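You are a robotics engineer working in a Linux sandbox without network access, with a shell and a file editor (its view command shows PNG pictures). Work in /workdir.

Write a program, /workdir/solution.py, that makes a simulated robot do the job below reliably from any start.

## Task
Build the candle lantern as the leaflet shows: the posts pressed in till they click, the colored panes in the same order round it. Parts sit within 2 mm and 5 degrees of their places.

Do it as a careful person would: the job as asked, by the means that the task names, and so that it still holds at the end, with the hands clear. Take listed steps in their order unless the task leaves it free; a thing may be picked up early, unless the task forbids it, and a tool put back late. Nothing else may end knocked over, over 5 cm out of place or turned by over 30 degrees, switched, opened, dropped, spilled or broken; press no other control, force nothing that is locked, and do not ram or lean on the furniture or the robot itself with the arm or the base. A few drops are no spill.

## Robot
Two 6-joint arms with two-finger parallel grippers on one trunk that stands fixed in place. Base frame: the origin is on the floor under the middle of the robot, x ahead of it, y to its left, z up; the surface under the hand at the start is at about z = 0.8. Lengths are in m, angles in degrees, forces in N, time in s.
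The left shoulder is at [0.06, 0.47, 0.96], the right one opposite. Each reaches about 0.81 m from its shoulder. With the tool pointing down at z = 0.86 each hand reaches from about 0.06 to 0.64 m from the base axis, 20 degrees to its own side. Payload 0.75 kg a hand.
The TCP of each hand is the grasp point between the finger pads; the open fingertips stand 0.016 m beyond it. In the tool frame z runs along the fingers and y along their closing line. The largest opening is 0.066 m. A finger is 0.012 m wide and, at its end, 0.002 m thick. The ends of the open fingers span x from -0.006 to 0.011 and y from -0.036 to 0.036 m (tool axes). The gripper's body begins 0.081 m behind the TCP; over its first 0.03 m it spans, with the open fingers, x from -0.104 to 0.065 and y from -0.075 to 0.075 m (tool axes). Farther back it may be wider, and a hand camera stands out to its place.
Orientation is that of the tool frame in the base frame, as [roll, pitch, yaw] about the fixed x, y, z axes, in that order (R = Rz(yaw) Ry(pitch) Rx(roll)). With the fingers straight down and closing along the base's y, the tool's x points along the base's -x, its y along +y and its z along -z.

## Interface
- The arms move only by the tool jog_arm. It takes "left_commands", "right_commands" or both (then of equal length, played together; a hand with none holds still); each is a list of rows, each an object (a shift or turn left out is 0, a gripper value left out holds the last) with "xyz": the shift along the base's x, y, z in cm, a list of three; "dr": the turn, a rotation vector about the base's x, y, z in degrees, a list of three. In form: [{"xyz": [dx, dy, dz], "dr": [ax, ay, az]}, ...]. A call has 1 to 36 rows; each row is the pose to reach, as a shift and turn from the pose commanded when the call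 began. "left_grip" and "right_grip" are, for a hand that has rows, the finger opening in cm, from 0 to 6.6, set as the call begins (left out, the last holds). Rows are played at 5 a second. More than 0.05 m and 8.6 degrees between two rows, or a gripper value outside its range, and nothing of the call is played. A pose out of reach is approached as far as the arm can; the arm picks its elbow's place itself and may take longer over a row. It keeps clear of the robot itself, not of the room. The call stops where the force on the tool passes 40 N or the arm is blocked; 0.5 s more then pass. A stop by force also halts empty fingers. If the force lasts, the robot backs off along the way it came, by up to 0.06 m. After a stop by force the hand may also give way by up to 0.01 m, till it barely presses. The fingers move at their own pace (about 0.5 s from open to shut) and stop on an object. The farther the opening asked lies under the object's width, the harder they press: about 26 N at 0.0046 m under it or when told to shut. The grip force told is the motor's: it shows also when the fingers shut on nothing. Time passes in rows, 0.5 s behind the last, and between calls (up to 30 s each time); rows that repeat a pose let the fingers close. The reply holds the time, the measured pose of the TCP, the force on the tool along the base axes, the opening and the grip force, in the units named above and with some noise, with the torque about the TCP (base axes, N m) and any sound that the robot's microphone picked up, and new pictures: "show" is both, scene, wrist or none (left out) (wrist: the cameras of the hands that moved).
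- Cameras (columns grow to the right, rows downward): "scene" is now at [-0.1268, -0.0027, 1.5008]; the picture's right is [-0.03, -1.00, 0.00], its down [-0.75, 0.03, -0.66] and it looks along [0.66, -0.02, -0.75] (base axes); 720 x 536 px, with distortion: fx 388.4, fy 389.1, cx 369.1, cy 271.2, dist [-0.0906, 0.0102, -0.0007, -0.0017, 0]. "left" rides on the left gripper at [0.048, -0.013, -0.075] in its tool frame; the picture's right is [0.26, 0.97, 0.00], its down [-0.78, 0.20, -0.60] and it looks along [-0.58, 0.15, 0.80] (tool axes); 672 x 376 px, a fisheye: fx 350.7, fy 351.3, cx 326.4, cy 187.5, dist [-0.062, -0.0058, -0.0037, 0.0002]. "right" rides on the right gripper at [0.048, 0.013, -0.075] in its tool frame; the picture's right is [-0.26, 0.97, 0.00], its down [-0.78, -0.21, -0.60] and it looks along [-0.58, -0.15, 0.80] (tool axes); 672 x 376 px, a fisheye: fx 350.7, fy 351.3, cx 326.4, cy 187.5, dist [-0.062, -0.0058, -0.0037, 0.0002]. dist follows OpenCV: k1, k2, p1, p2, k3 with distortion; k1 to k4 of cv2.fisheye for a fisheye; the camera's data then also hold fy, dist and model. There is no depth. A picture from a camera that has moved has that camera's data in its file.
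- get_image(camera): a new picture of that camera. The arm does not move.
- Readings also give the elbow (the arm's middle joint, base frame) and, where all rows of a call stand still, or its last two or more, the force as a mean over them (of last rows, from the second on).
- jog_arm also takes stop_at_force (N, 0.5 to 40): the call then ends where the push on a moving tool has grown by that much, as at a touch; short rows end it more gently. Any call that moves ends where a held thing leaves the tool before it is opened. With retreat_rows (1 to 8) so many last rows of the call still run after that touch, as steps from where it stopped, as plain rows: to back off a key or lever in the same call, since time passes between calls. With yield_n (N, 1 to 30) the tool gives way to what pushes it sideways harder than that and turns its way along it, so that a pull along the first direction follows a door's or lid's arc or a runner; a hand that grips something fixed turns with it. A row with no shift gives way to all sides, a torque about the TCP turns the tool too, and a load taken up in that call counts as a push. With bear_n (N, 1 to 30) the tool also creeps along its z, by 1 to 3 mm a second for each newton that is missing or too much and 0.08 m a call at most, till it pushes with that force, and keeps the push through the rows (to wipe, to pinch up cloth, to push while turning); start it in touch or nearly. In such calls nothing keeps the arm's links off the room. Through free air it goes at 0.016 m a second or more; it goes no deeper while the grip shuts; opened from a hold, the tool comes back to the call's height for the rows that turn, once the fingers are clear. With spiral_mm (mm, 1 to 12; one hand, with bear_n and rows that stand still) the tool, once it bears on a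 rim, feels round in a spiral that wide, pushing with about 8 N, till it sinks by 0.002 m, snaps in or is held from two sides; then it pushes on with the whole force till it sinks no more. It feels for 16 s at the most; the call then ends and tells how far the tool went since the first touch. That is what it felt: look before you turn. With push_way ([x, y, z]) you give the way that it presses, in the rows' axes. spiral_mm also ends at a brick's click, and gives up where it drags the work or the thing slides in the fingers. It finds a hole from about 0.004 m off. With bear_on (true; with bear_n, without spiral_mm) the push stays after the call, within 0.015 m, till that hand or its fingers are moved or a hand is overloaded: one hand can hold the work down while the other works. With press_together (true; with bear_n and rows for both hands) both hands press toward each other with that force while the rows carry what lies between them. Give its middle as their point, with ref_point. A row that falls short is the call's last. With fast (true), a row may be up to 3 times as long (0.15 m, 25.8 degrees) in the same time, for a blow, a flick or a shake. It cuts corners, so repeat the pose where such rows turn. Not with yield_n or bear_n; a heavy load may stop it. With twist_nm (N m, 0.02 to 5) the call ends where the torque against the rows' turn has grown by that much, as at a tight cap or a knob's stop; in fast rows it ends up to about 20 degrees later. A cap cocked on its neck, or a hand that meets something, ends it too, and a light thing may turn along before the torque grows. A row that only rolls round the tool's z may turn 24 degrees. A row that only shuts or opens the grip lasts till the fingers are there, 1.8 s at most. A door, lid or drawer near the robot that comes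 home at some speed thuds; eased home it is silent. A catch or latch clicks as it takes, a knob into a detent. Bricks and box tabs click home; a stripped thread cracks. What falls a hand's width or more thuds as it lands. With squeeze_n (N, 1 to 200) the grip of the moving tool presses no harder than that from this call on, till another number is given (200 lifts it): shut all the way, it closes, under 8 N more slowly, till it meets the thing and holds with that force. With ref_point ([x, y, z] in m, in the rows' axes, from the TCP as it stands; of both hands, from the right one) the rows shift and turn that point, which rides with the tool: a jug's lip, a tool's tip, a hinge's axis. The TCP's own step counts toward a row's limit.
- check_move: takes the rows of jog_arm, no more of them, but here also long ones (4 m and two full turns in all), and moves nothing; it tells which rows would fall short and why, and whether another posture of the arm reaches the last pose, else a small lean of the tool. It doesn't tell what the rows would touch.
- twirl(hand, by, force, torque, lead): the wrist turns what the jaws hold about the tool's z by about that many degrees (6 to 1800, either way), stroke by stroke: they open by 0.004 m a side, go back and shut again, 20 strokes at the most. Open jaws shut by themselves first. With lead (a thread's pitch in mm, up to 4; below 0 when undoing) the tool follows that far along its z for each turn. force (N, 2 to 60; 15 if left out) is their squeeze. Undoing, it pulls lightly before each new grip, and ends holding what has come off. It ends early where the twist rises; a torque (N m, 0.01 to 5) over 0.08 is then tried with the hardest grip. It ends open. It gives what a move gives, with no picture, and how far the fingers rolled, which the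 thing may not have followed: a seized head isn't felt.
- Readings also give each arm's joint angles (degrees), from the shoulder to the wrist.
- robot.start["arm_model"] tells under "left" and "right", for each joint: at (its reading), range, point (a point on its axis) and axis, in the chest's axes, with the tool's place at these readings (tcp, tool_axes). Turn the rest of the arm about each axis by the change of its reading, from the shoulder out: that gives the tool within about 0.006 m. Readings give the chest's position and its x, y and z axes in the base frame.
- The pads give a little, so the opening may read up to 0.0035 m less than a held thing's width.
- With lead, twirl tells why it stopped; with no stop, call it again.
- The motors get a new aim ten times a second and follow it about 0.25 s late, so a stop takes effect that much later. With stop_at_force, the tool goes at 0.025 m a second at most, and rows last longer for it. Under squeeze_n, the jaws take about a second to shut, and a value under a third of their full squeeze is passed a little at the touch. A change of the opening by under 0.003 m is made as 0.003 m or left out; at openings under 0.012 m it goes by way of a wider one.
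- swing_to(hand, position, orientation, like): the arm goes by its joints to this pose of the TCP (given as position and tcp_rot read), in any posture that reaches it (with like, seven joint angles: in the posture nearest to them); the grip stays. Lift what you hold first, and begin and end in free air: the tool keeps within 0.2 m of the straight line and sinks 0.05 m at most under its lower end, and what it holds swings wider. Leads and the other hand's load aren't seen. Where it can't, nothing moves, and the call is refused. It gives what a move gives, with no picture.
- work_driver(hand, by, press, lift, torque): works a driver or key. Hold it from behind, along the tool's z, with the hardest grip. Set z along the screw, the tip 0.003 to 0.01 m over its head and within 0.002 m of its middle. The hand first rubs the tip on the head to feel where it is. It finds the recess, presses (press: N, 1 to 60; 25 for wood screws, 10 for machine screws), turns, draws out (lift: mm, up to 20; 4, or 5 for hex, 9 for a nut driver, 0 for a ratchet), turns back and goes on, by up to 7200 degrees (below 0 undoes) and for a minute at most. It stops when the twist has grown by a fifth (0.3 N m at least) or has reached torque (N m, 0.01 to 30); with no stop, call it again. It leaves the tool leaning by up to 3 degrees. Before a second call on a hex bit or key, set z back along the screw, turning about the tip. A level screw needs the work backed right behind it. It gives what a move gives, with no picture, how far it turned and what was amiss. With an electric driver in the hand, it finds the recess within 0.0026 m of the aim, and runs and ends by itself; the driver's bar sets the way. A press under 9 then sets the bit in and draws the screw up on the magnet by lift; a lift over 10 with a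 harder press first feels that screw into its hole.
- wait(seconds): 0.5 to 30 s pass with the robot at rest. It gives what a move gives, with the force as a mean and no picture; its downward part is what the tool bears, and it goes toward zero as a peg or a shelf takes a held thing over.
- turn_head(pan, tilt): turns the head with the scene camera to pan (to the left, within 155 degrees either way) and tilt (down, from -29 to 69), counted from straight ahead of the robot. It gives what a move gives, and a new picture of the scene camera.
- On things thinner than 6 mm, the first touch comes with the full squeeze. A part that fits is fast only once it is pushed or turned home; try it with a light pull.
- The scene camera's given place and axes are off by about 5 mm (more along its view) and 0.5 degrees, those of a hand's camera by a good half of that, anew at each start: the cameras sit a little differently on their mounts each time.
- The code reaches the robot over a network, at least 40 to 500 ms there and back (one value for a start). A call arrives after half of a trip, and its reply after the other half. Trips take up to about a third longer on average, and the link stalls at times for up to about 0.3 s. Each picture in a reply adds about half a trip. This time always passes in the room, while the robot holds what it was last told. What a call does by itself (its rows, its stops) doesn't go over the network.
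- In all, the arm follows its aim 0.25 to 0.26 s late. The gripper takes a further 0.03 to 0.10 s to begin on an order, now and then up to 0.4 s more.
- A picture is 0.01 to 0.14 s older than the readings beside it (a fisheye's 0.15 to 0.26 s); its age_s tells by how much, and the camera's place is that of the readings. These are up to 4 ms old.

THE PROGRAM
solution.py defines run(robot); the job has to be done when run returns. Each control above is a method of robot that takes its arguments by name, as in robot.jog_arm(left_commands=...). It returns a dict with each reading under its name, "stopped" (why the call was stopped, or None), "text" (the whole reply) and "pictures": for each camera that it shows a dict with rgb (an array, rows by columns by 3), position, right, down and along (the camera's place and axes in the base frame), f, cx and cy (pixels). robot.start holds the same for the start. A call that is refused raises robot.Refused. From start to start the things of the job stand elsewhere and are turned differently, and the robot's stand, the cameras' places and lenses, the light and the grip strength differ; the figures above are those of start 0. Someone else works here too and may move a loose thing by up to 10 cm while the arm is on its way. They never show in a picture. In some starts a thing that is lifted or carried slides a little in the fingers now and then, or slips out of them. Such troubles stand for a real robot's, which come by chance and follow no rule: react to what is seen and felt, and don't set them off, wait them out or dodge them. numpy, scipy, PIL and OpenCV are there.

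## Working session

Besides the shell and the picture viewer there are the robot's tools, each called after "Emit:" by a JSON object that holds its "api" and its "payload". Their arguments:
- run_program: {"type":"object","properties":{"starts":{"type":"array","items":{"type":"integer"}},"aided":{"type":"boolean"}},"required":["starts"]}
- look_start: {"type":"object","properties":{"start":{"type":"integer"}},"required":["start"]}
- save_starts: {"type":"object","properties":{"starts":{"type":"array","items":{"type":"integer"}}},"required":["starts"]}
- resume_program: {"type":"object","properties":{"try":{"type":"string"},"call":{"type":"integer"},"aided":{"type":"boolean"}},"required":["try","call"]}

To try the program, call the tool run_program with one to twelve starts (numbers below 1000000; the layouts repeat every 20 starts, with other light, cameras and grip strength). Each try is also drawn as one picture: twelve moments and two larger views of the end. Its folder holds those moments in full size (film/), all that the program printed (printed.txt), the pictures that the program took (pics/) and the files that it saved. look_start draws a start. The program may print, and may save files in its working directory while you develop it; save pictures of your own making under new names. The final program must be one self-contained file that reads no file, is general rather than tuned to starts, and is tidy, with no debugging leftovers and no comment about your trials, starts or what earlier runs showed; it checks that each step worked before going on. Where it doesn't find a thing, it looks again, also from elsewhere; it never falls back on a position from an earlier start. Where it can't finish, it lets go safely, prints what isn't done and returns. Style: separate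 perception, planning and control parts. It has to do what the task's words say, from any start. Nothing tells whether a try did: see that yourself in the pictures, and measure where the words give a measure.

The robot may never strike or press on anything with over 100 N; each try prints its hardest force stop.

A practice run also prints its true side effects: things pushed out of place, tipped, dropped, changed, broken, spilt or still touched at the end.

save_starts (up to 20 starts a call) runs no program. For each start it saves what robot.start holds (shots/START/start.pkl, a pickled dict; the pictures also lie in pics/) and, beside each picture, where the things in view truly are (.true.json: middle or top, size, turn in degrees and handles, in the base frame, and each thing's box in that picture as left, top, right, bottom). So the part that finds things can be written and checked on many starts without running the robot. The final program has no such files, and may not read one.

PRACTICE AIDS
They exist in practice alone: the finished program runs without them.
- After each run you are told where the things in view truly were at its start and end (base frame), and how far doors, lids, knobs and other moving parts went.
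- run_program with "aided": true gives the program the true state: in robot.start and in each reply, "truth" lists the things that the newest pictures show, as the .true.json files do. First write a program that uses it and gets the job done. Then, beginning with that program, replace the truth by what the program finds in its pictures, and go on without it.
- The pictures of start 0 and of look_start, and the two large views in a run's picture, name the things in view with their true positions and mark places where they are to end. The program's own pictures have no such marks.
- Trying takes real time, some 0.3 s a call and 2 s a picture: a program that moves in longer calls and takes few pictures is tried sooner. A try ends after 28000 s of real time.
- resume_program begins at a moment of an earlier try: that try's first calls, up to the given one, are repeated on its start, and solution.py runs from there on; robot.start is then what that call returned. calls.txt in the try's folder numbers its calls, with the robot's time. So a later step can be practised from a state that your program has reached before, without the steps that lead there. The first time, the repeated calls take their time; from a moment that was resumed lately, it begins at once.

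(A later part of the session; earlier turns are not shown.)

View /workdir/tmp/a.png

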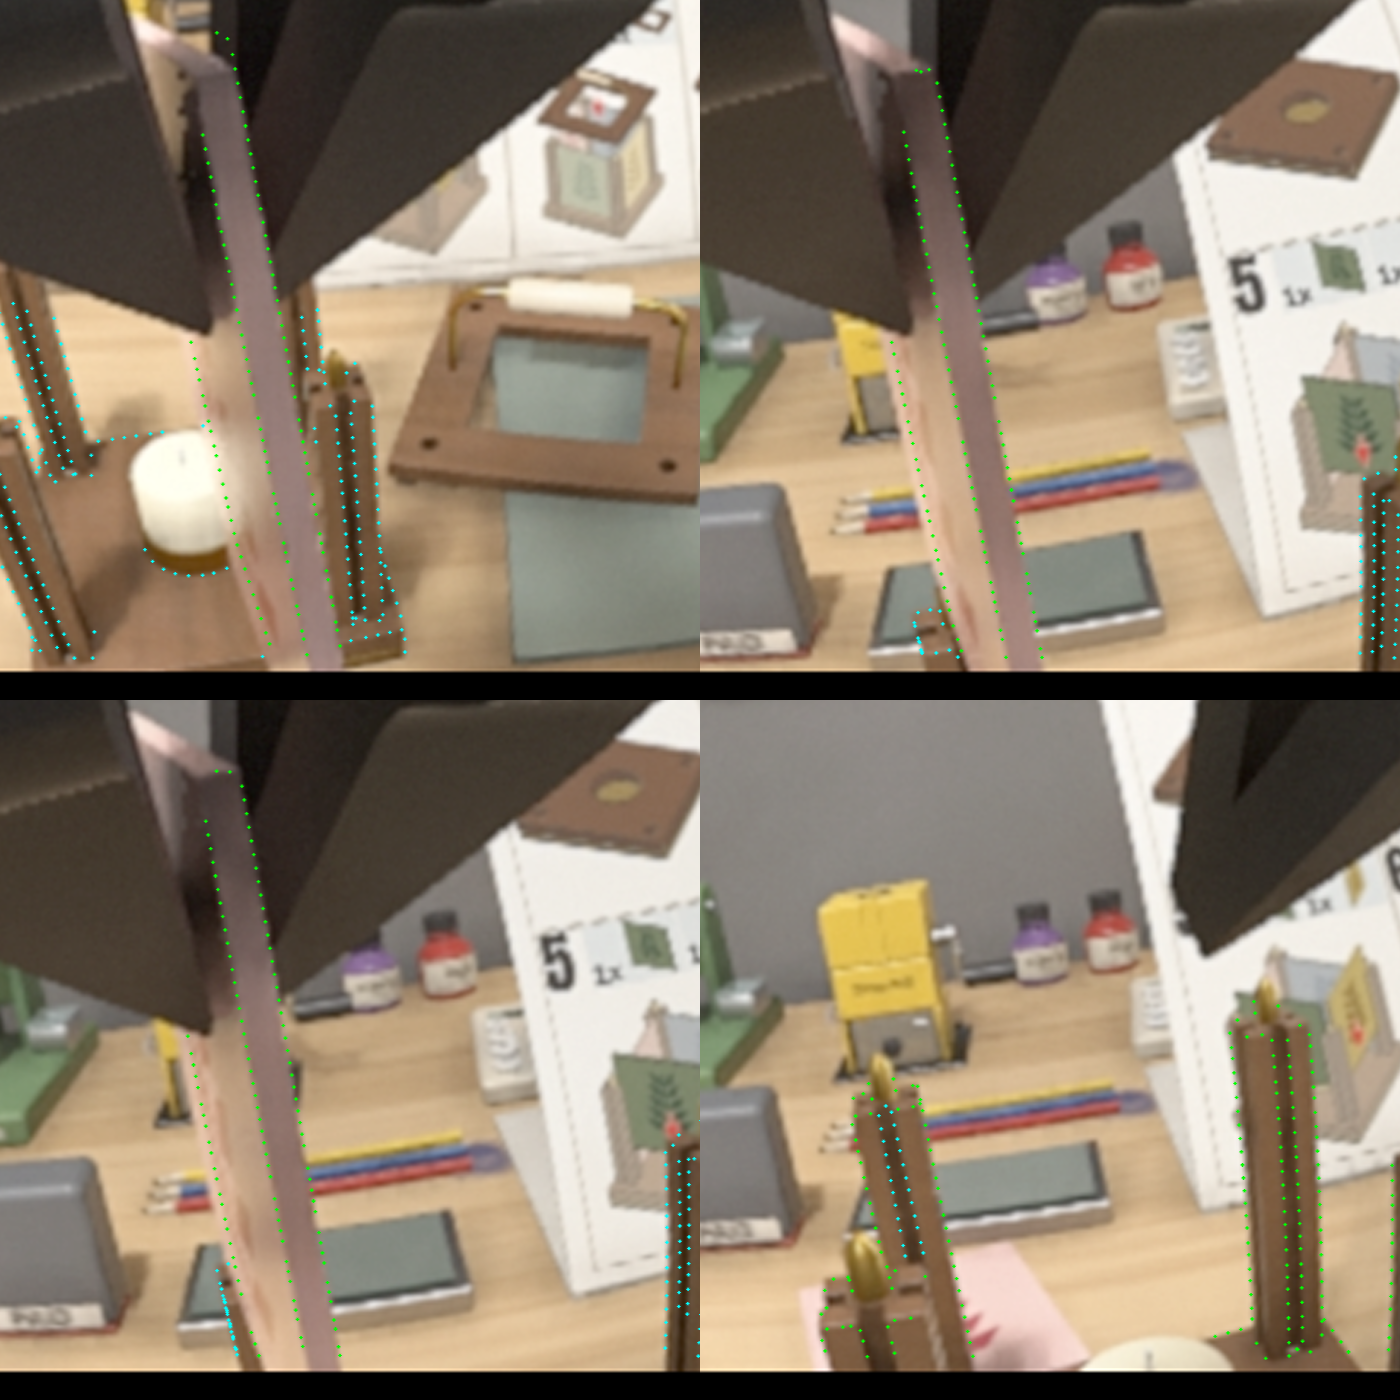

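```bash
cd /workdir && wc -l src/*.py dev/*.py && cat src/a_geometry.py src/b_picture.py
```

```text
   347 src/a_geometry.py
    80 src/b_picture.py
   311 src/c_belief.py
   145 src/d_survey.py
   388 src/g_plan.py
   226 src/m_arm.py
   335 src/p_job.py
    16 dev/an2.py
     9 dev/an3.py
     6 dev/an4.py
    13 dev/an5.py
     9 dev/an6.py
    16 dev/an7.py
    23 dev/an8.py
     9 dev/an9.py
     6 dev/c1.py
    23 dev/c2.py
    12 dev/crop.py
    57 dev/dbg.py
    23 dev/e1.py
    19 dev/e2.py
    24 dev/e3.py
    32 dev/e4.py
    15 dev/e5.py
    34 dev/e6.py
    32 dev/explib.py
    19 dev/f1.py
    14 dev/f2.py
    35 dev/f3.py
    12 dev/grid.py
    13 dev/ja.py
    43 dev/k1.py
    23 dev/k2.py
    17 dev/k3.py
     8 dev/k4.py
    26 dev/kin0.py
    14 dev/kin1.py
    46 dev/lib.py
    21 dev/m1.py
    29 dev/m2.py
    27 dev/m3.py
    24 dev/m4.py
    33 dev/mock.py
    16 dev/mont.py
     9 dev/p1.py
    11 dev/p2.py
    28 dev/p3.py
    24 dev/plot.py
    11 dev/s1.py
    43 dev/s2.py
    13 dev/s3.py
     9 dev/s4.py
    13 dev/s5.py
    16 dev/sm.py
    19 dev/truth.py
    88 dev/v0.py
    34 dev/x1.py
    11 dev/x2.py
    51 dev/x3.py
    14 dev/x4.py
    30 dev/x5.py
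    18 dev/x6.py
     9 dev/y1.py
     6 dev/y2.py
  3087 total
"""Builds the candle lantern: candle, four posts, four panes, top.

Lengths are in metres and angles in radians unless a name says otherwise. A pose is a 4 x 4 matrix.
The file has five parts: geometry, perception, planning, control and the job itself.
"""
import itertools
from dataclasses import dataclass, replace
from typing import NamedTuple

import cv2
import numpy as np
from scipy.spatial import ConvexHull
from scipy.spatial.transform import Rotation

# ======================================================================================
# Geometry: poses, the arms and the parts
# ======================================================================================

MM, DEG = 0.001, np.pi / 180
HANDS = ("left", "right")
X, Y, Z = np.eye(3)
CORNERS = ((1, 1), (-1, 1), (-1, -1), (1, -1))
TABLE, MAT_TOP, PLINTH_TOP = 0.8, 0.808, 0.818
MAT_HALF = np.array([102.5, 160]) * MM


def unit(v):
    return v / (np.linalg.norm(v, axis=-1, keepdims=True) + 1e-12)


def wrap(angle, period=2 * np.pi):
    return (angle + period / 2) % period - period / 2


def shift(x=0.0, y=0.0, z=0.0):
    pose = np.eye(4)
    pose[:3, 3] = x, y, z
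    return pose


def turn(vector):
    pose = np.eye(4)
    pose[:3, :3] = cv2.Rodrigues(np.asarray(vector, float))[0]
    return pose


def posed(rotation, place):
    pose = shift(*place)
    pose[:3, :3] = rotation[:3, :3]
    return pose


def inverse(pose):
    return posed(pose[:3, :3].T, -pose[:3, :3].T @ pose[:3, 3])


def apply(pose, points):
    return np.asarray(points) @ pose[:3, :3].T + pose[:3, 3]


def nudge(step):
    """The pose of a six-vector: a shift, then a rotation vector."""
    return posed(turn(step[3:]), step[:3])


def step_of(pose):
    return np.r_[pose[:3, 3], Rotation.from_matrix(pose[:3, :3]).as_rotvec()]


def raised(pose, height):
    return shift(z=height) @ pose


def level(x, y, z, yaw):
    return posed(turn(Z * yaw), (x, y, z))


def yaw_of(pose):
    return np.arctan2(pose[1, 0], pose[0, 0])


def lean_of(pose):
    return np.arccos(np.clip(pose[2, 2], -1, 1))


def between(start, end, share):
    step = step_of(end @ inverse(start))[3:]
    return posed(turn(step * share) @ start, start[:3, 3] + share * (end - start)[:3, 3])


def gap_between(first, second):
    """Distance and angle between two poses."""
    step = step_of(inverse(first) @ second)
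    return np.linalg.norm(step[:3]), np.linalg.norm(step[3:])


def within(frame, half, place):
    return bool(np.all(np.abs(apply(inverse(frame), place)[:2]) <= half))


def spread(across, up, tilt, yaw):
    """Standard deviations of a pose, from millimetres and degrees."""
    return np.array([across * MM, across * MM, up * MM, tilt * DEG, tilt * DEG, yaw * DEG])


class Linkage:
    """Kinematics of one arm. Joints: shoulder pan, shoulder lift, elbow, and three of the wrist."""

    UPPER, OFFSET, FORE, HAND = 0.3, 0.06, 0.3, 0.2
    LOW = np.array([-165, -95, 22, -165, 12, -166]) * DEG
    HIGH = np.array([165, 67, 150, 165, 120, 166]) * DEG
    ROOMY = np.array([10, 5, 28, 90, 8, 25]) * DEG

    def __init__(self, hand):
        side = 1 if hand == "left" else -1
        self.shoulder = np.array([0.06, 0.47 * side, 0.96])
        self.axes = np.array([-side * Z, Y, Y, -side * Z, Y, -side * Z])
        self.links = [shift(*self.shoulder), shift(), shift(self.OFFSET, 0, self.UPPER),
                      shift(z=self.FORE), shift(), shift()]
        self.sense = -side

    def frames(self, joints):
        """The frame behind each joint, and the tool's frame last."""
        pose, frames = np.eye(4), []
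        for link, axis, angle in zip(self.links, self.axes, joints):
            pose = pose @ link @ turn(axis * angle)
            frames.append(pose)
        return frames + [pose @ shift(z=self.HAND)]

    def tool(self, joints):
        return self.frames(joints)[-1]

    def jacobian(self, joints, point):
        """How a point that rides with the tool shifts and turns with each joint."""
        frames = np.array(self.frames(joints)[:6])
        axes = np.einsum("nij,nj->ni", frames[:, :3, :3], self.axes)
        return np.c_[np.cross(axes, point - frames[:, :3, 3]), axes].T

    def solve(self, poses):
        """Joint angles for tool poses, elbow up. Out of reach, the elbow comes out below its limit."""
        wrist = poses[..., :3, 3] - self.HAND * poses[..., :3, 2] - self.shoulder
        x, y, z = np.moveaxis(wrist, -1, 0)
        upper, bend = np.hypot(self.UPPER, self.OFFSET), np.arctan2(self.OFFSET, self.UPPER)
        cosine = (np.sum(wrist ** 2, -1) - upper ** 2 - self.FORE ** 2) / (2 * upper * self.FORE)
        pan, elbow = np.arctan2(y, x), np.arccos(np.clip(cosine, -1, 1))
        upper_pitch = (np.arctan2(np.hypot(x, y), z)
                       - np.arctan2(self.FORE * np.sin(elbow), upper + self.FORE * np.cos(elbow)))
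        pitch = upper_pitch + elbow
        along = np.stack([np.sin(pitch) * np.cos(pan), np.sin(pitch) * np.sin(pan), np.cos(pitch)], -1)
        across = np.stack([-np.sin(pan), np.cos(pan), 0 * pan], -1)
        rest = np.stack([np.cross(across, along), across, along], -2) @ poses[..., :3, :3]
        return np.stack([self.sense * pan, upper_pitch - bend, elbow + bend,
                         self.sense * np.arctan2(rest[..., 1, 2], rest[..., 0, 2]),
                         np.arccos(np.clip(rest[..., 2, 2], -1, 1)),
                         self.sense * np.arctan2(rest[..., 2, 1], -rest[..., 2, 0])], -1)

    def strain(self, poses, spare=0.0):
        """A cost that grows toward the joints' limits; infinite without the spare share of room to them."""
        joints = self.solve(poses)
        room = np.minimum(joints - self.LOW, self.HIGH - joints) / self.ROOMY
        return np.where(room.min(-1) > spare, 2 * np.sum(np.maximum(1 - room, 0) ** 2, -1), np.inf)


class Solid(NamedTuple):
    """A box, or with an axis the cylinder inside it."""
    low: np.ndarray
    high: np.ndarray
    axis: int
    colour: str

    def corners(self):
        if self.axis is None:
            return np.array(list(itertools.product(*zip(self.low, self.high))))
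        angle, (u, v, w) = np.arange(0, 360, 30)[:, None] * DEG, np.eye(3)[[self.axis - 2, self.axis - 1, self.axis]]
        ring = np.cos(angle) * u + np.sin(angle) * v
        return (self.low + self.high) / 2 + np.vstack([ring - w, ring + w]) * (self.high - self.low) / 2


class Shape:
    """The edges by which a part is recognised and the solids that hide things, given in millimetres."""

    def __init__(self, colour=None):
        self.colour, self.edges, self.solids = colour, [], []

    @staticmethod
    def sampled(start, end):
        start, end = np.array(start, float), np.array(end, float)
        count = max(2, int(np.linalg.norm(end - start) - 1))
        along = (np.arange(count)[:, None] + 1) / (count + 1)
        return np.c_[(start + along * (end - start)) * MM, np.tile(unit(end - start), (count, 1))]

    def line(self, start, end):
        self.edges.append(self.sampled(start, end))

    def rectangle(self, x, y, z, half_x, half_y):
        corners = [(x + i * half_x, y + j * half_y, z) for i, j in CORNERS]
        for k in range(4):
            self.line(corners[k - 1], corners[k])

    def circle(self, centre, radius, axis=2):
        u, v = np.eye(3)[[axis - 2, axis - 1]]
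        angle = np.linspace(0, 2 * np.pi, int(2 * np.pi * radius), endpoint=False)[:, None]
        self.edges.append(np.c_[(centre + radius * (np.cos(angle) * u + np.sin(angle) * v)) * MM,
                                np.cos(angle) * v - np.sin(angle) * u])

    def solid(self, low, high, axis=None, colour=None):
        self.solids.append(Solid(np.array(low) * MM, np.array(high) * MM, axis, colour or self.colour))

    def box(self, half_x, half_y, bottom, top):
        self.solid((-half_x, -half_y, bottom), (half_x, half_y, top))
        for z in (bottom, top):
            self.rectangle(0, 0, z, half_x, half_y)
        for i, j in CORNERS:
            self.line((i * half_x, j * half_y, bottom), (i * half_x, j * half_y, top))

    def joined(self, other, pose):
        """This shape with another that is fixed to it, square and upright."""
        shape = Shape(self.colour)
        shape.edges = self.edges + [np.c_[apply(pose, edge[:, :3]), edge[:, 3:] @ pose[:3, :3].T] for edge in other.edges]
        shape.solids = self.solids + [Solid(*np.sort(apply(pose, [solid.low, solid.high]), axis=0), solid.axis, solid.colour)
                                      for solid in other.solids]
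        return shape

    def outline(self, eye):
        """Edge points a millimetre apart with their directions, the flanks of the cylinders included."""
        edges = list(self.edges)
        for low, high, axis, _ in self.solids:
            if axis is not None:
                way, centre, radius = np.eye(3)[axis], (low + high) / 2, (high - low)[axis - 1] / 2
                out = (eye - centre) * (1 - way)
                cosine = min(1.0, radius / np.linalg.norm(out))
                half = way * (high - low) / 2
                for side in (-1, 1):
                    flank = centre + radius * (cosine * unit(out) + side * np.sqrt(1 - cosine ** 2)
                                               * np.cross(way, unit(out)))
                    edges.append(self.sampled((flank - half) / MM, (flank + half) / MM))
        edges = np.vstack(edges)
        return edges[:, :3], edges[:, 3:]

    def cloud(self):
        """A thinned set of points on the part."""
        return self.outline(np.ones(3))[0][::7]

    def distance(self, points):
        """How near the points come to the solids; negative inside them."""
        low, high = np.array([solid[:2] for solid in self.solids]).transpose(1, 0, 2)
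        points = points[np.all((points > low.min(0) - 0.04) & (points < high.max(0) + 0.04), axis=1), None]
        gaps = np.maximum(low - points, points - high)
        return np.min(np.linalg.norm(gaps.clip(0), axis=2) + gaps.max(2).clip(max=0), initial=0.04)

    def hides(self, points, eye, margin):
        """Which points lie behind the solids, grown by the margin, as seen from the eye."""
        rays = eye - points + 1e-9
        hidden = np.zeros(len(points), bool)
        for low, high, axis, _ in self.solids:
            near, far = np.sort([(low - margin - points) / rays, (high + margin - points) / rays], axis=0)
            enter, leave = np.maximum(near.max(1), 0), np.minimum(far.min(1), 1)
            if axis is not None:
                across = 1 - np.eye(3)[axis]
                start, way = (points - (low + high) / 2) * across, rays * across
                nearest = np.clip(-np.sum(start * way, 1) / np.sum(way * way, 1), enter, leave)
                gap = np.linalg.norm(start + nearest[:, None] * way, axis=1)
                leave = np.where(gap < (high - low)[axis - 1] / 2 + margin, leave, -1)
            hidden |= leave > enter
        return hidden


def plinth_shape():
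    """Origin: the middle of the upper face."""
    shape = Shape("walnut")
    shape.box(62, 62, -18, 0)
    shape.circle((0, 0, 0), 20.85)
    for i, j in CORNERS:
        shape.rectangle(48 * i, 48 * j, 0, 4.85, 4.85)
    return shape


def post_shape():
    """Origin: the middle of the shoulder above the tenon."""
    shape = Shape("walnut")
    shape.solid((-4, -4, 0), (4, 4, 100))
    shape.solid((-3, -3, 100), (3, 3, 107), axis=2)
    shape.box(4.5, 4.5, -10, 0)
    for i, j in CORNERS:
        shape.solid(*np.sort([(2.05 * i, 2.05 * j, 0), (8 * i, 8 * j, 100)], axis=0))
        for x, y in ((8 * i, 2.05 * j), (2.05 * i, 8 * j), (8 * i, 8 * j)):
            shape.line((x, y, 0), (x, y, 100))
        for z in (0, 100):
            shape.line((8 * i, 2.05 * j, z), (8 * i, 8 * j, z))
            shape.line((2.05 * i, 8 * j, z), (8 * i, 8 * j, z))
    return shape


def pane_shape():
    """Origin: the middle of the lower edge; x runs along it."""
    shape = Shape()
    shape.box(43, 1.5, 0, 98)
    return shape


def top_shape():
    """Origin: the middle of the underside; the handle lies along x."""
    shape = Shape("walnut")
    for z in (0, 8):
        shape.rectangle(0, 0, z, 62, 62)
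        shape.rectangle(0, 0, z, 36, 36)
    for low, high in (((36, -62), (62, 62)), ((-62, -62), (-36, 62)), ((-62, 36), (62, 62)), ((-62, -62), (62, -36))):
        shape.solid((*low, 0), (*high, 8))
    for i, j in CORNERS:
        shape.circle((48 * i, 48 * j, 8), 3.8)
    shape.solid((-25, -7, 43), (25, 7, 57), axis=0, colour="white")
    for side in (-1, 1):
        shape.circle((25 * side, 0, 50), 7, axis=0)
        shape.solid(*np.sort([(25 * side, -2, 47), (50 * side, 2, 52)], axis=0), colour="gold")
        shape.solid(*np.sort([(45 * side, -2, 8), (50 * side, 2, 47)], axis=0), colour="gold")
    return shape


def candle_shape():
    """Origin: the middle of the underside."""
    shape = Shape("white")
    shape.solid((-20, -20, 0), (20, 20, 22), axis=2, colour="gold")
    shape.solid((-19, -19, 22), (19, 19, 47), axis=2)
    for z, radius in ((0, 20), (22, 19), (48.3, 17.5)):
        shape.circle((0, 0, z), radius)
    return shape


def mat_shape():
    """The mat under a rack. Origin: the middle of the upper face; its long sides lie along y."""
    shape = Shape("mat")
    shape.box(*MAT_HALF / MM, -8, 0)
    return shape


def clutter_shape():
    """The room behind the mats that other tools and the leaflet take up. Origin: midway between the mats."""
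    shape = Shape()
    shape.solid((145, -60, -50), (450, 800, 70))
    for front, top in ((115, 70), (145, 160), (180, 260)):
        shape.solid((front, -500, -50), (450, -60, top))
    return shape


PLINTH, POST, PANE, TOP, CANDLE = plinth_shape(), post_shape(), pane_shape(), top_shape(), candle_shape()
MAT, CLUTTER = mat_shape(), clutter_shape()
MATS = ("post mat", "pane mat")


# ======================================================================================
# Perception: pictures, and the belief about arms and parts that is fitted to their edges
# ======================================================================================

class Picture:
    """One camera picture with its lens, and the edges in it."""

    DIRECTIONS = 8

    def __init__(self, data):
        self.rgb = data["rgb"].astype(np.float32)
        self.size = np.array(self.rgb.shape[1::-1])
        self.focal, self.centre = np.array([data["f"], data["fy"]]), np.array([data["cx"], data["cy"]])
        self.distortion, self.fisheye = np.array(data["dist"]), data["model"] == "fisheye"
        axes = np.array([data["right"], data["down"], data["along"]]).T
        self.pose = posed(Rotation.from_matrix(axes).as_matrix(), data["position"])
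        self.gaps = None

    def project(self, points):
        """Pixels of points that are given in the camera's frame."""
        xy, z, k = points[..., :2], points[..., 2:], self.distortion
        if self.fisheye:
            radius = np.linalg.norm(xy, axis=-1, keepdims=True) + 1e-12
            angle = np.minimum(np.arctan2(radius, z), 1.35)
            return xy / radius * angle * np.polyval([*k[::-1], 1], angle ** 2) * self.focal + self.centre
        xy = np.clip(xy / np.maximum(z, 0.01), -1.6, 1.6)
        square = np.sum(xy ** 2, axis=-1, keepdims=True)
        slant = np.array([k[3], k[2]])
        bent = xy * (np.polyval([k[4], k[1], k[0], 1], square) + 2 * (xy @ slant)[..., None]) + square * slant
        return bent * self.focal + self.centre

    def project_edges(self, points, directions):
        """Pixels of edge points, and the edges' normals there."""
        pixels = self.project(points)
        along = unit(self.project(points + 1e-4 * directions) - pixels)
        return pixels, along[..., ::-1] * (-1, 1)

    def sample(self, pixels):
        grid = pixels.astype(np.float32).reshape(len(pixels), -1, 2)
        values = cv2.remap(self.rgb, grid, None, cv2.INTER_CUBIC, borderMode=cv2.BORDER_REPLICATE)
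        return values.reshape(*pixels.shape[:-1], 3)

    def shows(self, pixels):
        inside = np.all((pixels > 4) & (pixels < self.size - 5), axis=-1)
        return inside & (np.linalg.norm(pixels - self.centre, axis=-1) < (335 if self.fisheye else np.inf))

    def edge_gaps(self, pixels, normals):
        """How far each pixel is from an edge that runs the same way."""
        if self.gaps is None:
            smooth = cv2.GaussianBlur(np.log(self.rgb + 20), None, 1.0)
            across, down = (cv2.Sobel(smooth, cv2.CV_32F, *order) / 8 for order in ((1, 0), (0, 1)))
            edges = cv2.Canny((across * 1000).astype(np.int16), (down * 1000).astype(np.int16), 18, 32,
                              L2gradient=True) > 0
            angle = np.arctan2(2 * np.sum(across * down, 2), np.sum(across ** 2 - down ** 2, 2)) / 2
            sector = np.pi / self.DIRECTIONS
            self.gaps = np.array([cv2.distanceTransform(
                np.uint8(~(edges & (np.abs(wrap(angle - k * sector, np.pi)) < sector))), cv2.DIST_L2, 3)
                for k in range(self.DIRECTIONS)])
        column, row = np.moveaxis(np.clip(np.rint(pixels), 0, self.size - 1).astype(int), -1, 0)
        way = np.rint(np.arctan2(normals[..., 1], normals[..., 0]) / np.pi * self.DIRECTIONS).astype(int)
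        return self.gaps[way % self.DIRECTIONS, row, column]

    def find_edges(self, pixels, normals, reach):
        """For each pixel, the offset along its normal to the most likely edge, and that edge's weight."""
        offsets = np.arange(-reach - 1.5, reach + 1.6, 0.25)
        line = pixels[:, None] + offsets[:, None] * normals[:, None]
        along = normals[:, None, ::-1] * (1, -1)
        profile = sum(self.sample(line + k * along) for k in (-1.2, 0, 1.2)) / 3
        slope = np.linalg.norm(profile[:, 6:] - profile[:, :-6], axis=2)
        offsets = offsets[3:-3]
        contrast = slope / (profile[:, 3:-3].mean(2) + 20)
        peaks = np.zeros(slope.shape, bool)
        peaks[:, 1:-1] = (slope[:, 1:-1] >= slope[:, :-2]) & (slope[:, 1:-1] > slope[:, 2:])
        merit = peaks * np.minimum(contrast, 0.3) * np.exp(-(offsets / reach) ** 2)
        rows, best = np.arange(len(pixels)), np.clip(merit.argmax(1), 1, len(offsets) - 2)
        before, peak, after = (slope[rows, best + k] for k in (-1, 0, 1))
        fine = np.clip((before - after) / (before - 2 * peak + after - 1e-9) / 2, -1, 1) * 0.25
        return offsets[best] + fine, peaks[rows, best] * np.clip((contrast[rows, best] - 0.04) / 0.12, 0, 1)
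```

```bash
cd /workdir && cat src/c_belief.py
```

```text
def finger_shape(side, hand):
    """The blade's outline at the tip; the finger on the camera's side shows other edges than its mate."""
    mirror = 1 if hand == "left" else -1
    near = (((8.5, -1.75, 14.4), (17.8, -22.9, -33)), ((7.8, -0.1, 14.5), (-0.4, 0.2, 15)),
            ((-1.2, 0.1, 15.2), (-17.6, -4.5, -29.9)))
    far = (((8.4, 1.2, 14.9), (17.2, 21.1, -29.6)), ((-1.8, 0.1, 13.5), (-16.7, 4.3, -27.6)))
    shape = Shape()
    for ends in (near if side == -mirror else far):
        shape.line(*np.array(ends) * (1, mirror, 1))
    return shape


FINGER_HULLS = [ConvexHull(MM * np.array(corners)) for corners in (
    [(8.5, 0, 15), (8.5, 2, 15), (-1.5, 0, 15), (18, 22, -31), (18, 3, -31), (-17, 4, -29),
     (-29, 8, -65), (23, 28, -60), (-29, 40, -65), (21, 4, -60)],
    [(18 + 11.5 * np.cos(a), y, -52 + 11.5 * np.sin(a)) for a in np.arange(0, 6.2, 0.5) for y in (4, 25)])]


def behind_finger(points, eye, margin):
    """Which points a finger hides; points and eye are in the frame of the finger on the side of +y."""
    hidden = np.zeros(len(points), bool)
    for hull in FINGER_HULLS:
        normals, levels = hull.equations[:, :3], hull.equations[:, 3] - margin
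        rate = (eye - points) @ normals.T + 1e-12
        crossing = -(points @ normals.T + levels) / rate
        hidden |= np.where(rate < 0, crossing, 0).max(1).clip(0) < np.where(rate > 0, crossing, 1).min(1).clip(max=1)
    return hidden


@dataclass
class Body:
    shape: Shape
    pose: np.ndarray
    parent: str = None
    slack: np.ndarray = None  # how far it may have slid unnoticed
    fast: bool = False        # it is one piece with its parent


@dataclass
class Sighting:
    """How well a part's edges matched a picture."""
    points: int = 0
    match: float = 0.0

    def __bool__(self):
        return self.points >= 12 and self.match > 0.5

    @property
    def missing(self):
        """It would have shown if it were there."""
        return self.points >= 25 and not self


class Belief:
    """A Kalman filter over the arms' joint offsets, the cameras' mounts and the poses of the parts.

    A part's pose is relative to its parent: the room, a hand, or the part that it is fixed to.
    """

    OFFSET_SPREAD = np.array([0.8, 0.5, 0.5, 2.5, 1.6, 2.5]) * DEG
    MOUNT_SPREAD = spread(1.8, 1.8, 0.3, 0.3)
    PLAY_SPREAD = spread(0.4, 0.4, 0.15, 0.15)
    GRIP_SLACK = np.array([3 * MM, 0.3 * MM, 4 * MM, 0.5 * DEG, 4 * DEG, 0.5 * DEG])
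    TABLE_SLACK = spread(6, 0, 0, 4)

    def __init__(self, mounts):
        self.mounts = mounts
        self.linkages = {hand: Linkage(hand) for hand in HANDS}
        self.joints, self.openings = {}, {}
        self.bodies, self.blocks = {}, {}
        self.mean, self.covariance = np.zeros(0), np.zeros((0, 0))
        self.random = np.random.default_rng(0)
        for hand in HANDS:
            self.restart((hand, "offsets"), self.OFFSET_SPREAD)
            self.restart((hand, "mount"), self.MOUNT_SPREAD)
            self.restart((hand, "play"), self.PLAY_SPREAD)

    def restart(self, key, deviations):
        if key not in self.blocks:
            self.blocks[key] = slice(len(self.mean), len(self.mean) + 6)
            self.mean, self.covariance = np.pad(self.mean, (0, 6)), np.pad(self.covariance, (0, 6))
        block = self.blocks[key]
        self.mean[block] = self.covariance[block] = self.covariance[:, block] = 0
        self.covariance[block, block] = np.diag(deviations ** 2)

    def doubt(self, key, deviations):
        self.covariance[self.blocks[key], self.blocks[key]] += np.diag(deviations ** 2)

    def doubt_together(self, names, deviations):
        """Adds an error that the poses of these parts share."""
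        for first, second in itertools.product(names, names):
            self.covariance[self.blocks[first], self.blocks[second]] += np.diag(deviations ** 2)

    def place(self, name, shape, pose, deviations, parent=None):
        """Starts afresh with a part at this pose in the room."""
        slack = self.GRIP_SLACK if parent in HANDS else None if parent else self.TABLE_SLACK
        self.bodies[name] = Body(shape, inverse(self.pose(parent)) @ pose, parent, slack, fast=not deviations.any())
        self.restart(name, deviations)

    def children(self, parent):
        return [name for name, body in self.bodies.items() if body.parent == parent]

    def pieces(self, name):
        """A part and those that are fast to it."""
        return [name] + [child for child in self.children(name) if self.bodies[child].fast]

    def compound(self, name):
        shape = self.bodies[name].shape
        for piece in self.pieces(name)[1:]:
            shape = shape.joined(self.bodies[piece].shape, self.bodies[piece].pose)
        return shape

    def offsets(self, hand):
        return self.mean[self.blocks[hand, "offsets"]]

    def pose(self, name, state=None):
        """The pose in the room of a part, a hand's tool, a finger (hand, side) or a camera (hand, "mount")."""
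        state = self.mean if state is None else state
        if name is None:
            return np.eye(4)
        if name in HANDS:
            tool = self.linkages[name].tool(self.joints[name] + state[self.blocks[name, "offsets"]])
            return tool @ nudge(state[self.blocks[name, "play"]])
        if name in self.bodies:
            body = self.bodies[name]
            pivot = shift() if body.parent in HANDS else shift(*body.pose[:3, 3])
            return self.pose(body.parent, state) @ pivot @ nudge(state[self.blocks[name]]) @ inverse(pivot) @ body.pose
        hand, which = name
        if which == "mount":
            mount, step = self.mounts[hand], state[self.blocks[name]]
            return self.pose(hand, state) @ posed(turn(step[3:]) @ mount, mount[:3, 3] + step[:3])
        return self.pose(hand, state) @ shift(y=which * self.openings[hand] / 2)

    def relative(self, name, frame, state=None):
        return inverse(self.pose(frame, state)) @ self.pose(name, state)

    def chain(self, name):
        """The blocks of the state on which a pose depends."""
        if name is None:
            return set()
        if name in HANDS:
            return {(name, "offsets"), (name, "play")}
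        if name in self.bodies:
            return {name} | self.chain(self.bodies[name].parent)
        return ({name} & set(self.blocks)) | self.chain(name[0])

    def linearised(self, name, frame, state):
        """A relative pose and its derivative by the state."""
        pose = self.relative(name, frame, state)
        slopes = np.zeros((6, len(state)))
        for key in self.chain(name) ^ self.chain(frame):
            for k in range(self.blocks[key].start, self.blocks[key].stop):
                varied = state.copy()
                varied[k] += 1e-6
                change = (inverse(pose) @ self.relative(name, frame, varied) - np.eye(4)) / 1e-6
                slopes[:, k] = *change[:3, 3], change[2, 1], change[0, 2], change[1, 0]
        return pose, slopes

    def uncertainty(self, name, frame):
        slopes = self.linearised(name, frame, self.mean)[1]
        return slopes @ self.covariance @ slopes.T + 1e-12 * np.eye(6)

    def correct(self, name, frame, pose, information, gradient):
        """Takes in a measured relative pose, given as a quadratic cost about that pose."""
        state = self.mean
        for _ in range(3):
            predicted, slopes = self.linearised(name, frame, state)
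            shared = self.covariance @ slopes.T
            gain = shared @ np.linalg.inv(np.eye(6) + information @ slopes @ shared)
            miss = step_of(inverse(pose) @ predicted) + slopes @ (self.mean - state)
            state = self.mean - gain @ (gradient + information @ miss)
        self.mean = state
        self.covariance = self.covariance - gain @ information @ shared.T
        self.covariance = (self.covariance + self.covariance.T) / 2

    def observe(self, hand, picture, names):
        """Fits the named parts to a hand's picture, one after the other, and tells how well each was seen."""
        self.restart((hand, "play"), self.PLAY_SPREAD)
        if self.openings[hand] > 40 * MM:
            for side in (-1, 1):
                self.track(hand, picture, (hand, side), finger_shape(side, hand))
        return {name: self.track(hand, picture, name, self.compound(name)) for name in names}

    def unhidden(self, name, camera, points):
        """Which points of a part, given in the camera's frame, no finger and no other part hides."""
        clear = np.ones(len(points), bool)
        if name in self.bodies:
            points = points - 0.5 * MM * unit(points)
            for hand, side in itertools.product(HANDS, (-1, 1)):
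                view = np.diag([1, side, 1, 1]) @ self.relative(camera, (hand, side))
                margin = 0.0 if self.bodies[name].parent == hand else 1.2 * MM
                clear &= ~behind_finger(apply(view, points), view[:3, 3], margin)
            for other in self.bodies.keys() - {*self.pieces(name), *MATS}:
                view = self.relative(camera, other)
                margin = 0.0 if self.bodies[name].parent == other else 0.8 * MM
                clear &= ~self.bodies[other].shape.hides(apply(view, points), view[:3, 3], margin)
        return clear

    def visible_edges(self, picture, camera, name, shape, pose):
        """Evenly spaced edge points of a part at this pose before the camera that can be told apart."""
        eye = inverse(pose)[:3, 3]
        points, directions = shape.outline(eye)
        pixels = picture.project(apply(pose, points))
        lengths = np.linalg.norm(picture.project(apply(pose, points + MM * directions)) - pixels, axis=1)
        keep = (np.diff(np.cumsum(lengths) // 4.5, prepend=0) > 0) & picture.shows(pixels)
        points, directions = points[keep], directions[keep]
        keep = ~shape.hides(points, eye, -0.1 * MM) & self.unhidden(name, camera, apply(pose, points))
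        points, directions = points[keep], directions[keep]
        pixels, normals = picture.project_edges(apply(pose, points), directions @ pose[:3, :3].T)
        apart = pixels[None] - pixels[:, None]
        across = np.abs(np.sum(apart * normals[:, None], 2))
        crowded = np.any((np.linalg.norm(apart, axis=2) < 4.2) & (across > 0.5) & (across < 3)
                         & (np.abs(normals @ normals.T) > 0.97), axis=1)
        aside = 0.3 * MM * unit(np.cross(directions, points - eye))
        inner = np.all([shape.hides(2 * points - eye + side * aside, eye, 0) for side in (-1, 1)], axis=0)
        return points[~(crowded & inner)], directions[~(crowded & inner)]

    def track(self, hand, picture, name, shape):
        """Fits one part. If it matches clearly better where it may have slid to, that place is taken."""
        camera = (hand, "mount")

        def fitted():
            fit = EdgeFit(picture, self.relative(name, camera), self.uncertainty(name, camera),
                          lambda pose: self.visible_edges(picture, camera, name, shape, pose))
            fit.run(self.random)
            return fit

        fit = fitted()
        if name in self.bodies and self.bodies[name].slack is not None and fit.sighting.match < 0.93:
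            covariance = self.covariance.copy()
            self.doubt(name, self.bodies[name].slack)
            moved = fitted()
            telling = moved.sighting.points >= 45 or self.bodies[name].parent == hand
            if telling and moved.sighting and moved.sighting.match > fit.sighting.match + 0.06:
                fit = moved
            else:
                self.covariance = covariance
        if fit.sighting:
            self.correct(name, camera, fit.pose, fit.information, fit.gradient)
        return fit.sighting


class EdgeFit:
    """Finds the pose of one part before a camera, near a predicted one, at which its edges lie on the picture's."""

    EDGE_NOISE, INDEPENDENT_POINTS = 0.4, 40

    def __init__(self, picture, predicted, covariance, edges_at):
        self.picture, self.predicted, self.covariance, self.edges_at = picture, predicted, covariance, edges_at
        self.pose, self.sighting = predicted, Sighting()
        self.information = self.gradient = self.points = self.directions = None

    def pixels(self):
        return self.picture.project_edges(apply(self.pose, self.points), self.directions @ self.pose[:3, :3].T)

    def slopes(self):
        """How each edge pixel moves with a step of the pose."""
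        def at(step):
            return self.picture.project(apply(self.pose @ nudge(step), self.points))
        return np.stack([at(step) - at(0 * step) for step in 1e-6 * np.eye(6)], axis=-1) / 1e-6

    def search(self, random):
        """Tries many poses within the uncertainty and narrows in on the best."""
        root = np.linalg.cholesky(self.covariance)
        slopes = self.slopes().reshape(-1, 6) @ root
        stiffness = slopes.T @ slopes / len(self.points)
        blur = np.sqrt(np.trace(stiffness))
        if blur < 1.5:
            return
        some = random.permutation(len(self.points))[:70]
        points, normals = self.points[some], self.pixels()[1][some]
        draws = 1.2 * random.standard_normal((int(np.clip(400 * blur, 1000, 9000)), 6))
        for tolerance in [t for t in (10, 6, 4) if t < blur] + [2.5, 2]:
            steps = draws @ root.T
            moved = np.einsum("kij,nj->kni", Rotation.from_rotvec(steps[:, 3:]).as_matrix(), points) + steps[:, None, :3]
            pixels = self.picture.project(apply(self.predicted, moved))
            hits = np.maximum(0, 1 - (self.picture.edge_gaps(pixels, normals[None]) / tolerance) ** 2)
            score = np.where(self.picture.shows(pixels), hits, 0.4).mean(1) - 0.004 * np.sum(draws ** 2, 1)
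            best = np.argsort(-score)[:40]
            self.pose = self.predicted @ nudge(steps[best[0]])
            scatter = np.linalg.inv(stiffness / (0.3 * tolerance) ** 2 + 4 * np.eye(6))
            draws = np.repeat(draws[best], 40, 0) + random.multivariate_normal(np.zeros(6), scatter, 1600)

    def refine(self, reach):
        pixels, normals = self.pixels()
        offsets, weights = self.picture.find_edges(pixels, normals, reach)
        slopes = np.einsum("ni,nik->nk", normals, self.slopes())
        prior = np.linalg.inv(self.covariance)
        strayed = step_of(inverse(self.predicted) @ self.pose)
        scale = min(1, self.INDEPENDENT_POINTS / (weights.sum() + 1e-9)) / self.EDGE_NOISE ** 2
        step = np.zeros(6)
        for _ in range(8):
            trust = scale * weights / (1 + ((slopes @ step - offsets) / (reach / 4)) ** 2)
            self.information = slopes.T * trust @ slopes
            step = np.linalg.solve(self.information + prior, slopes.T @ (trust * offsets) - prior @ strayed)
        misses = slopes @ step - offsets
        self.pose, self.gradient = self.pose @ nudge(step), slopes.T @ (trust * misses)
        self.sighting = Sighting(len(pixels), float(np.mean((np.abs(misses) < 1) & (weights > 0.1))))

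    def run(self, random):
        for reach in (None, 4, 2.5, 2):
            self.points, self.directions = self.edges_at(self.pose)
            if len(self.points) < 12:
                self.sighting = Sighting(len(self.points))
                return
            if reach is None:
                self.search(random)
            else:
                self.refine(reach)
```

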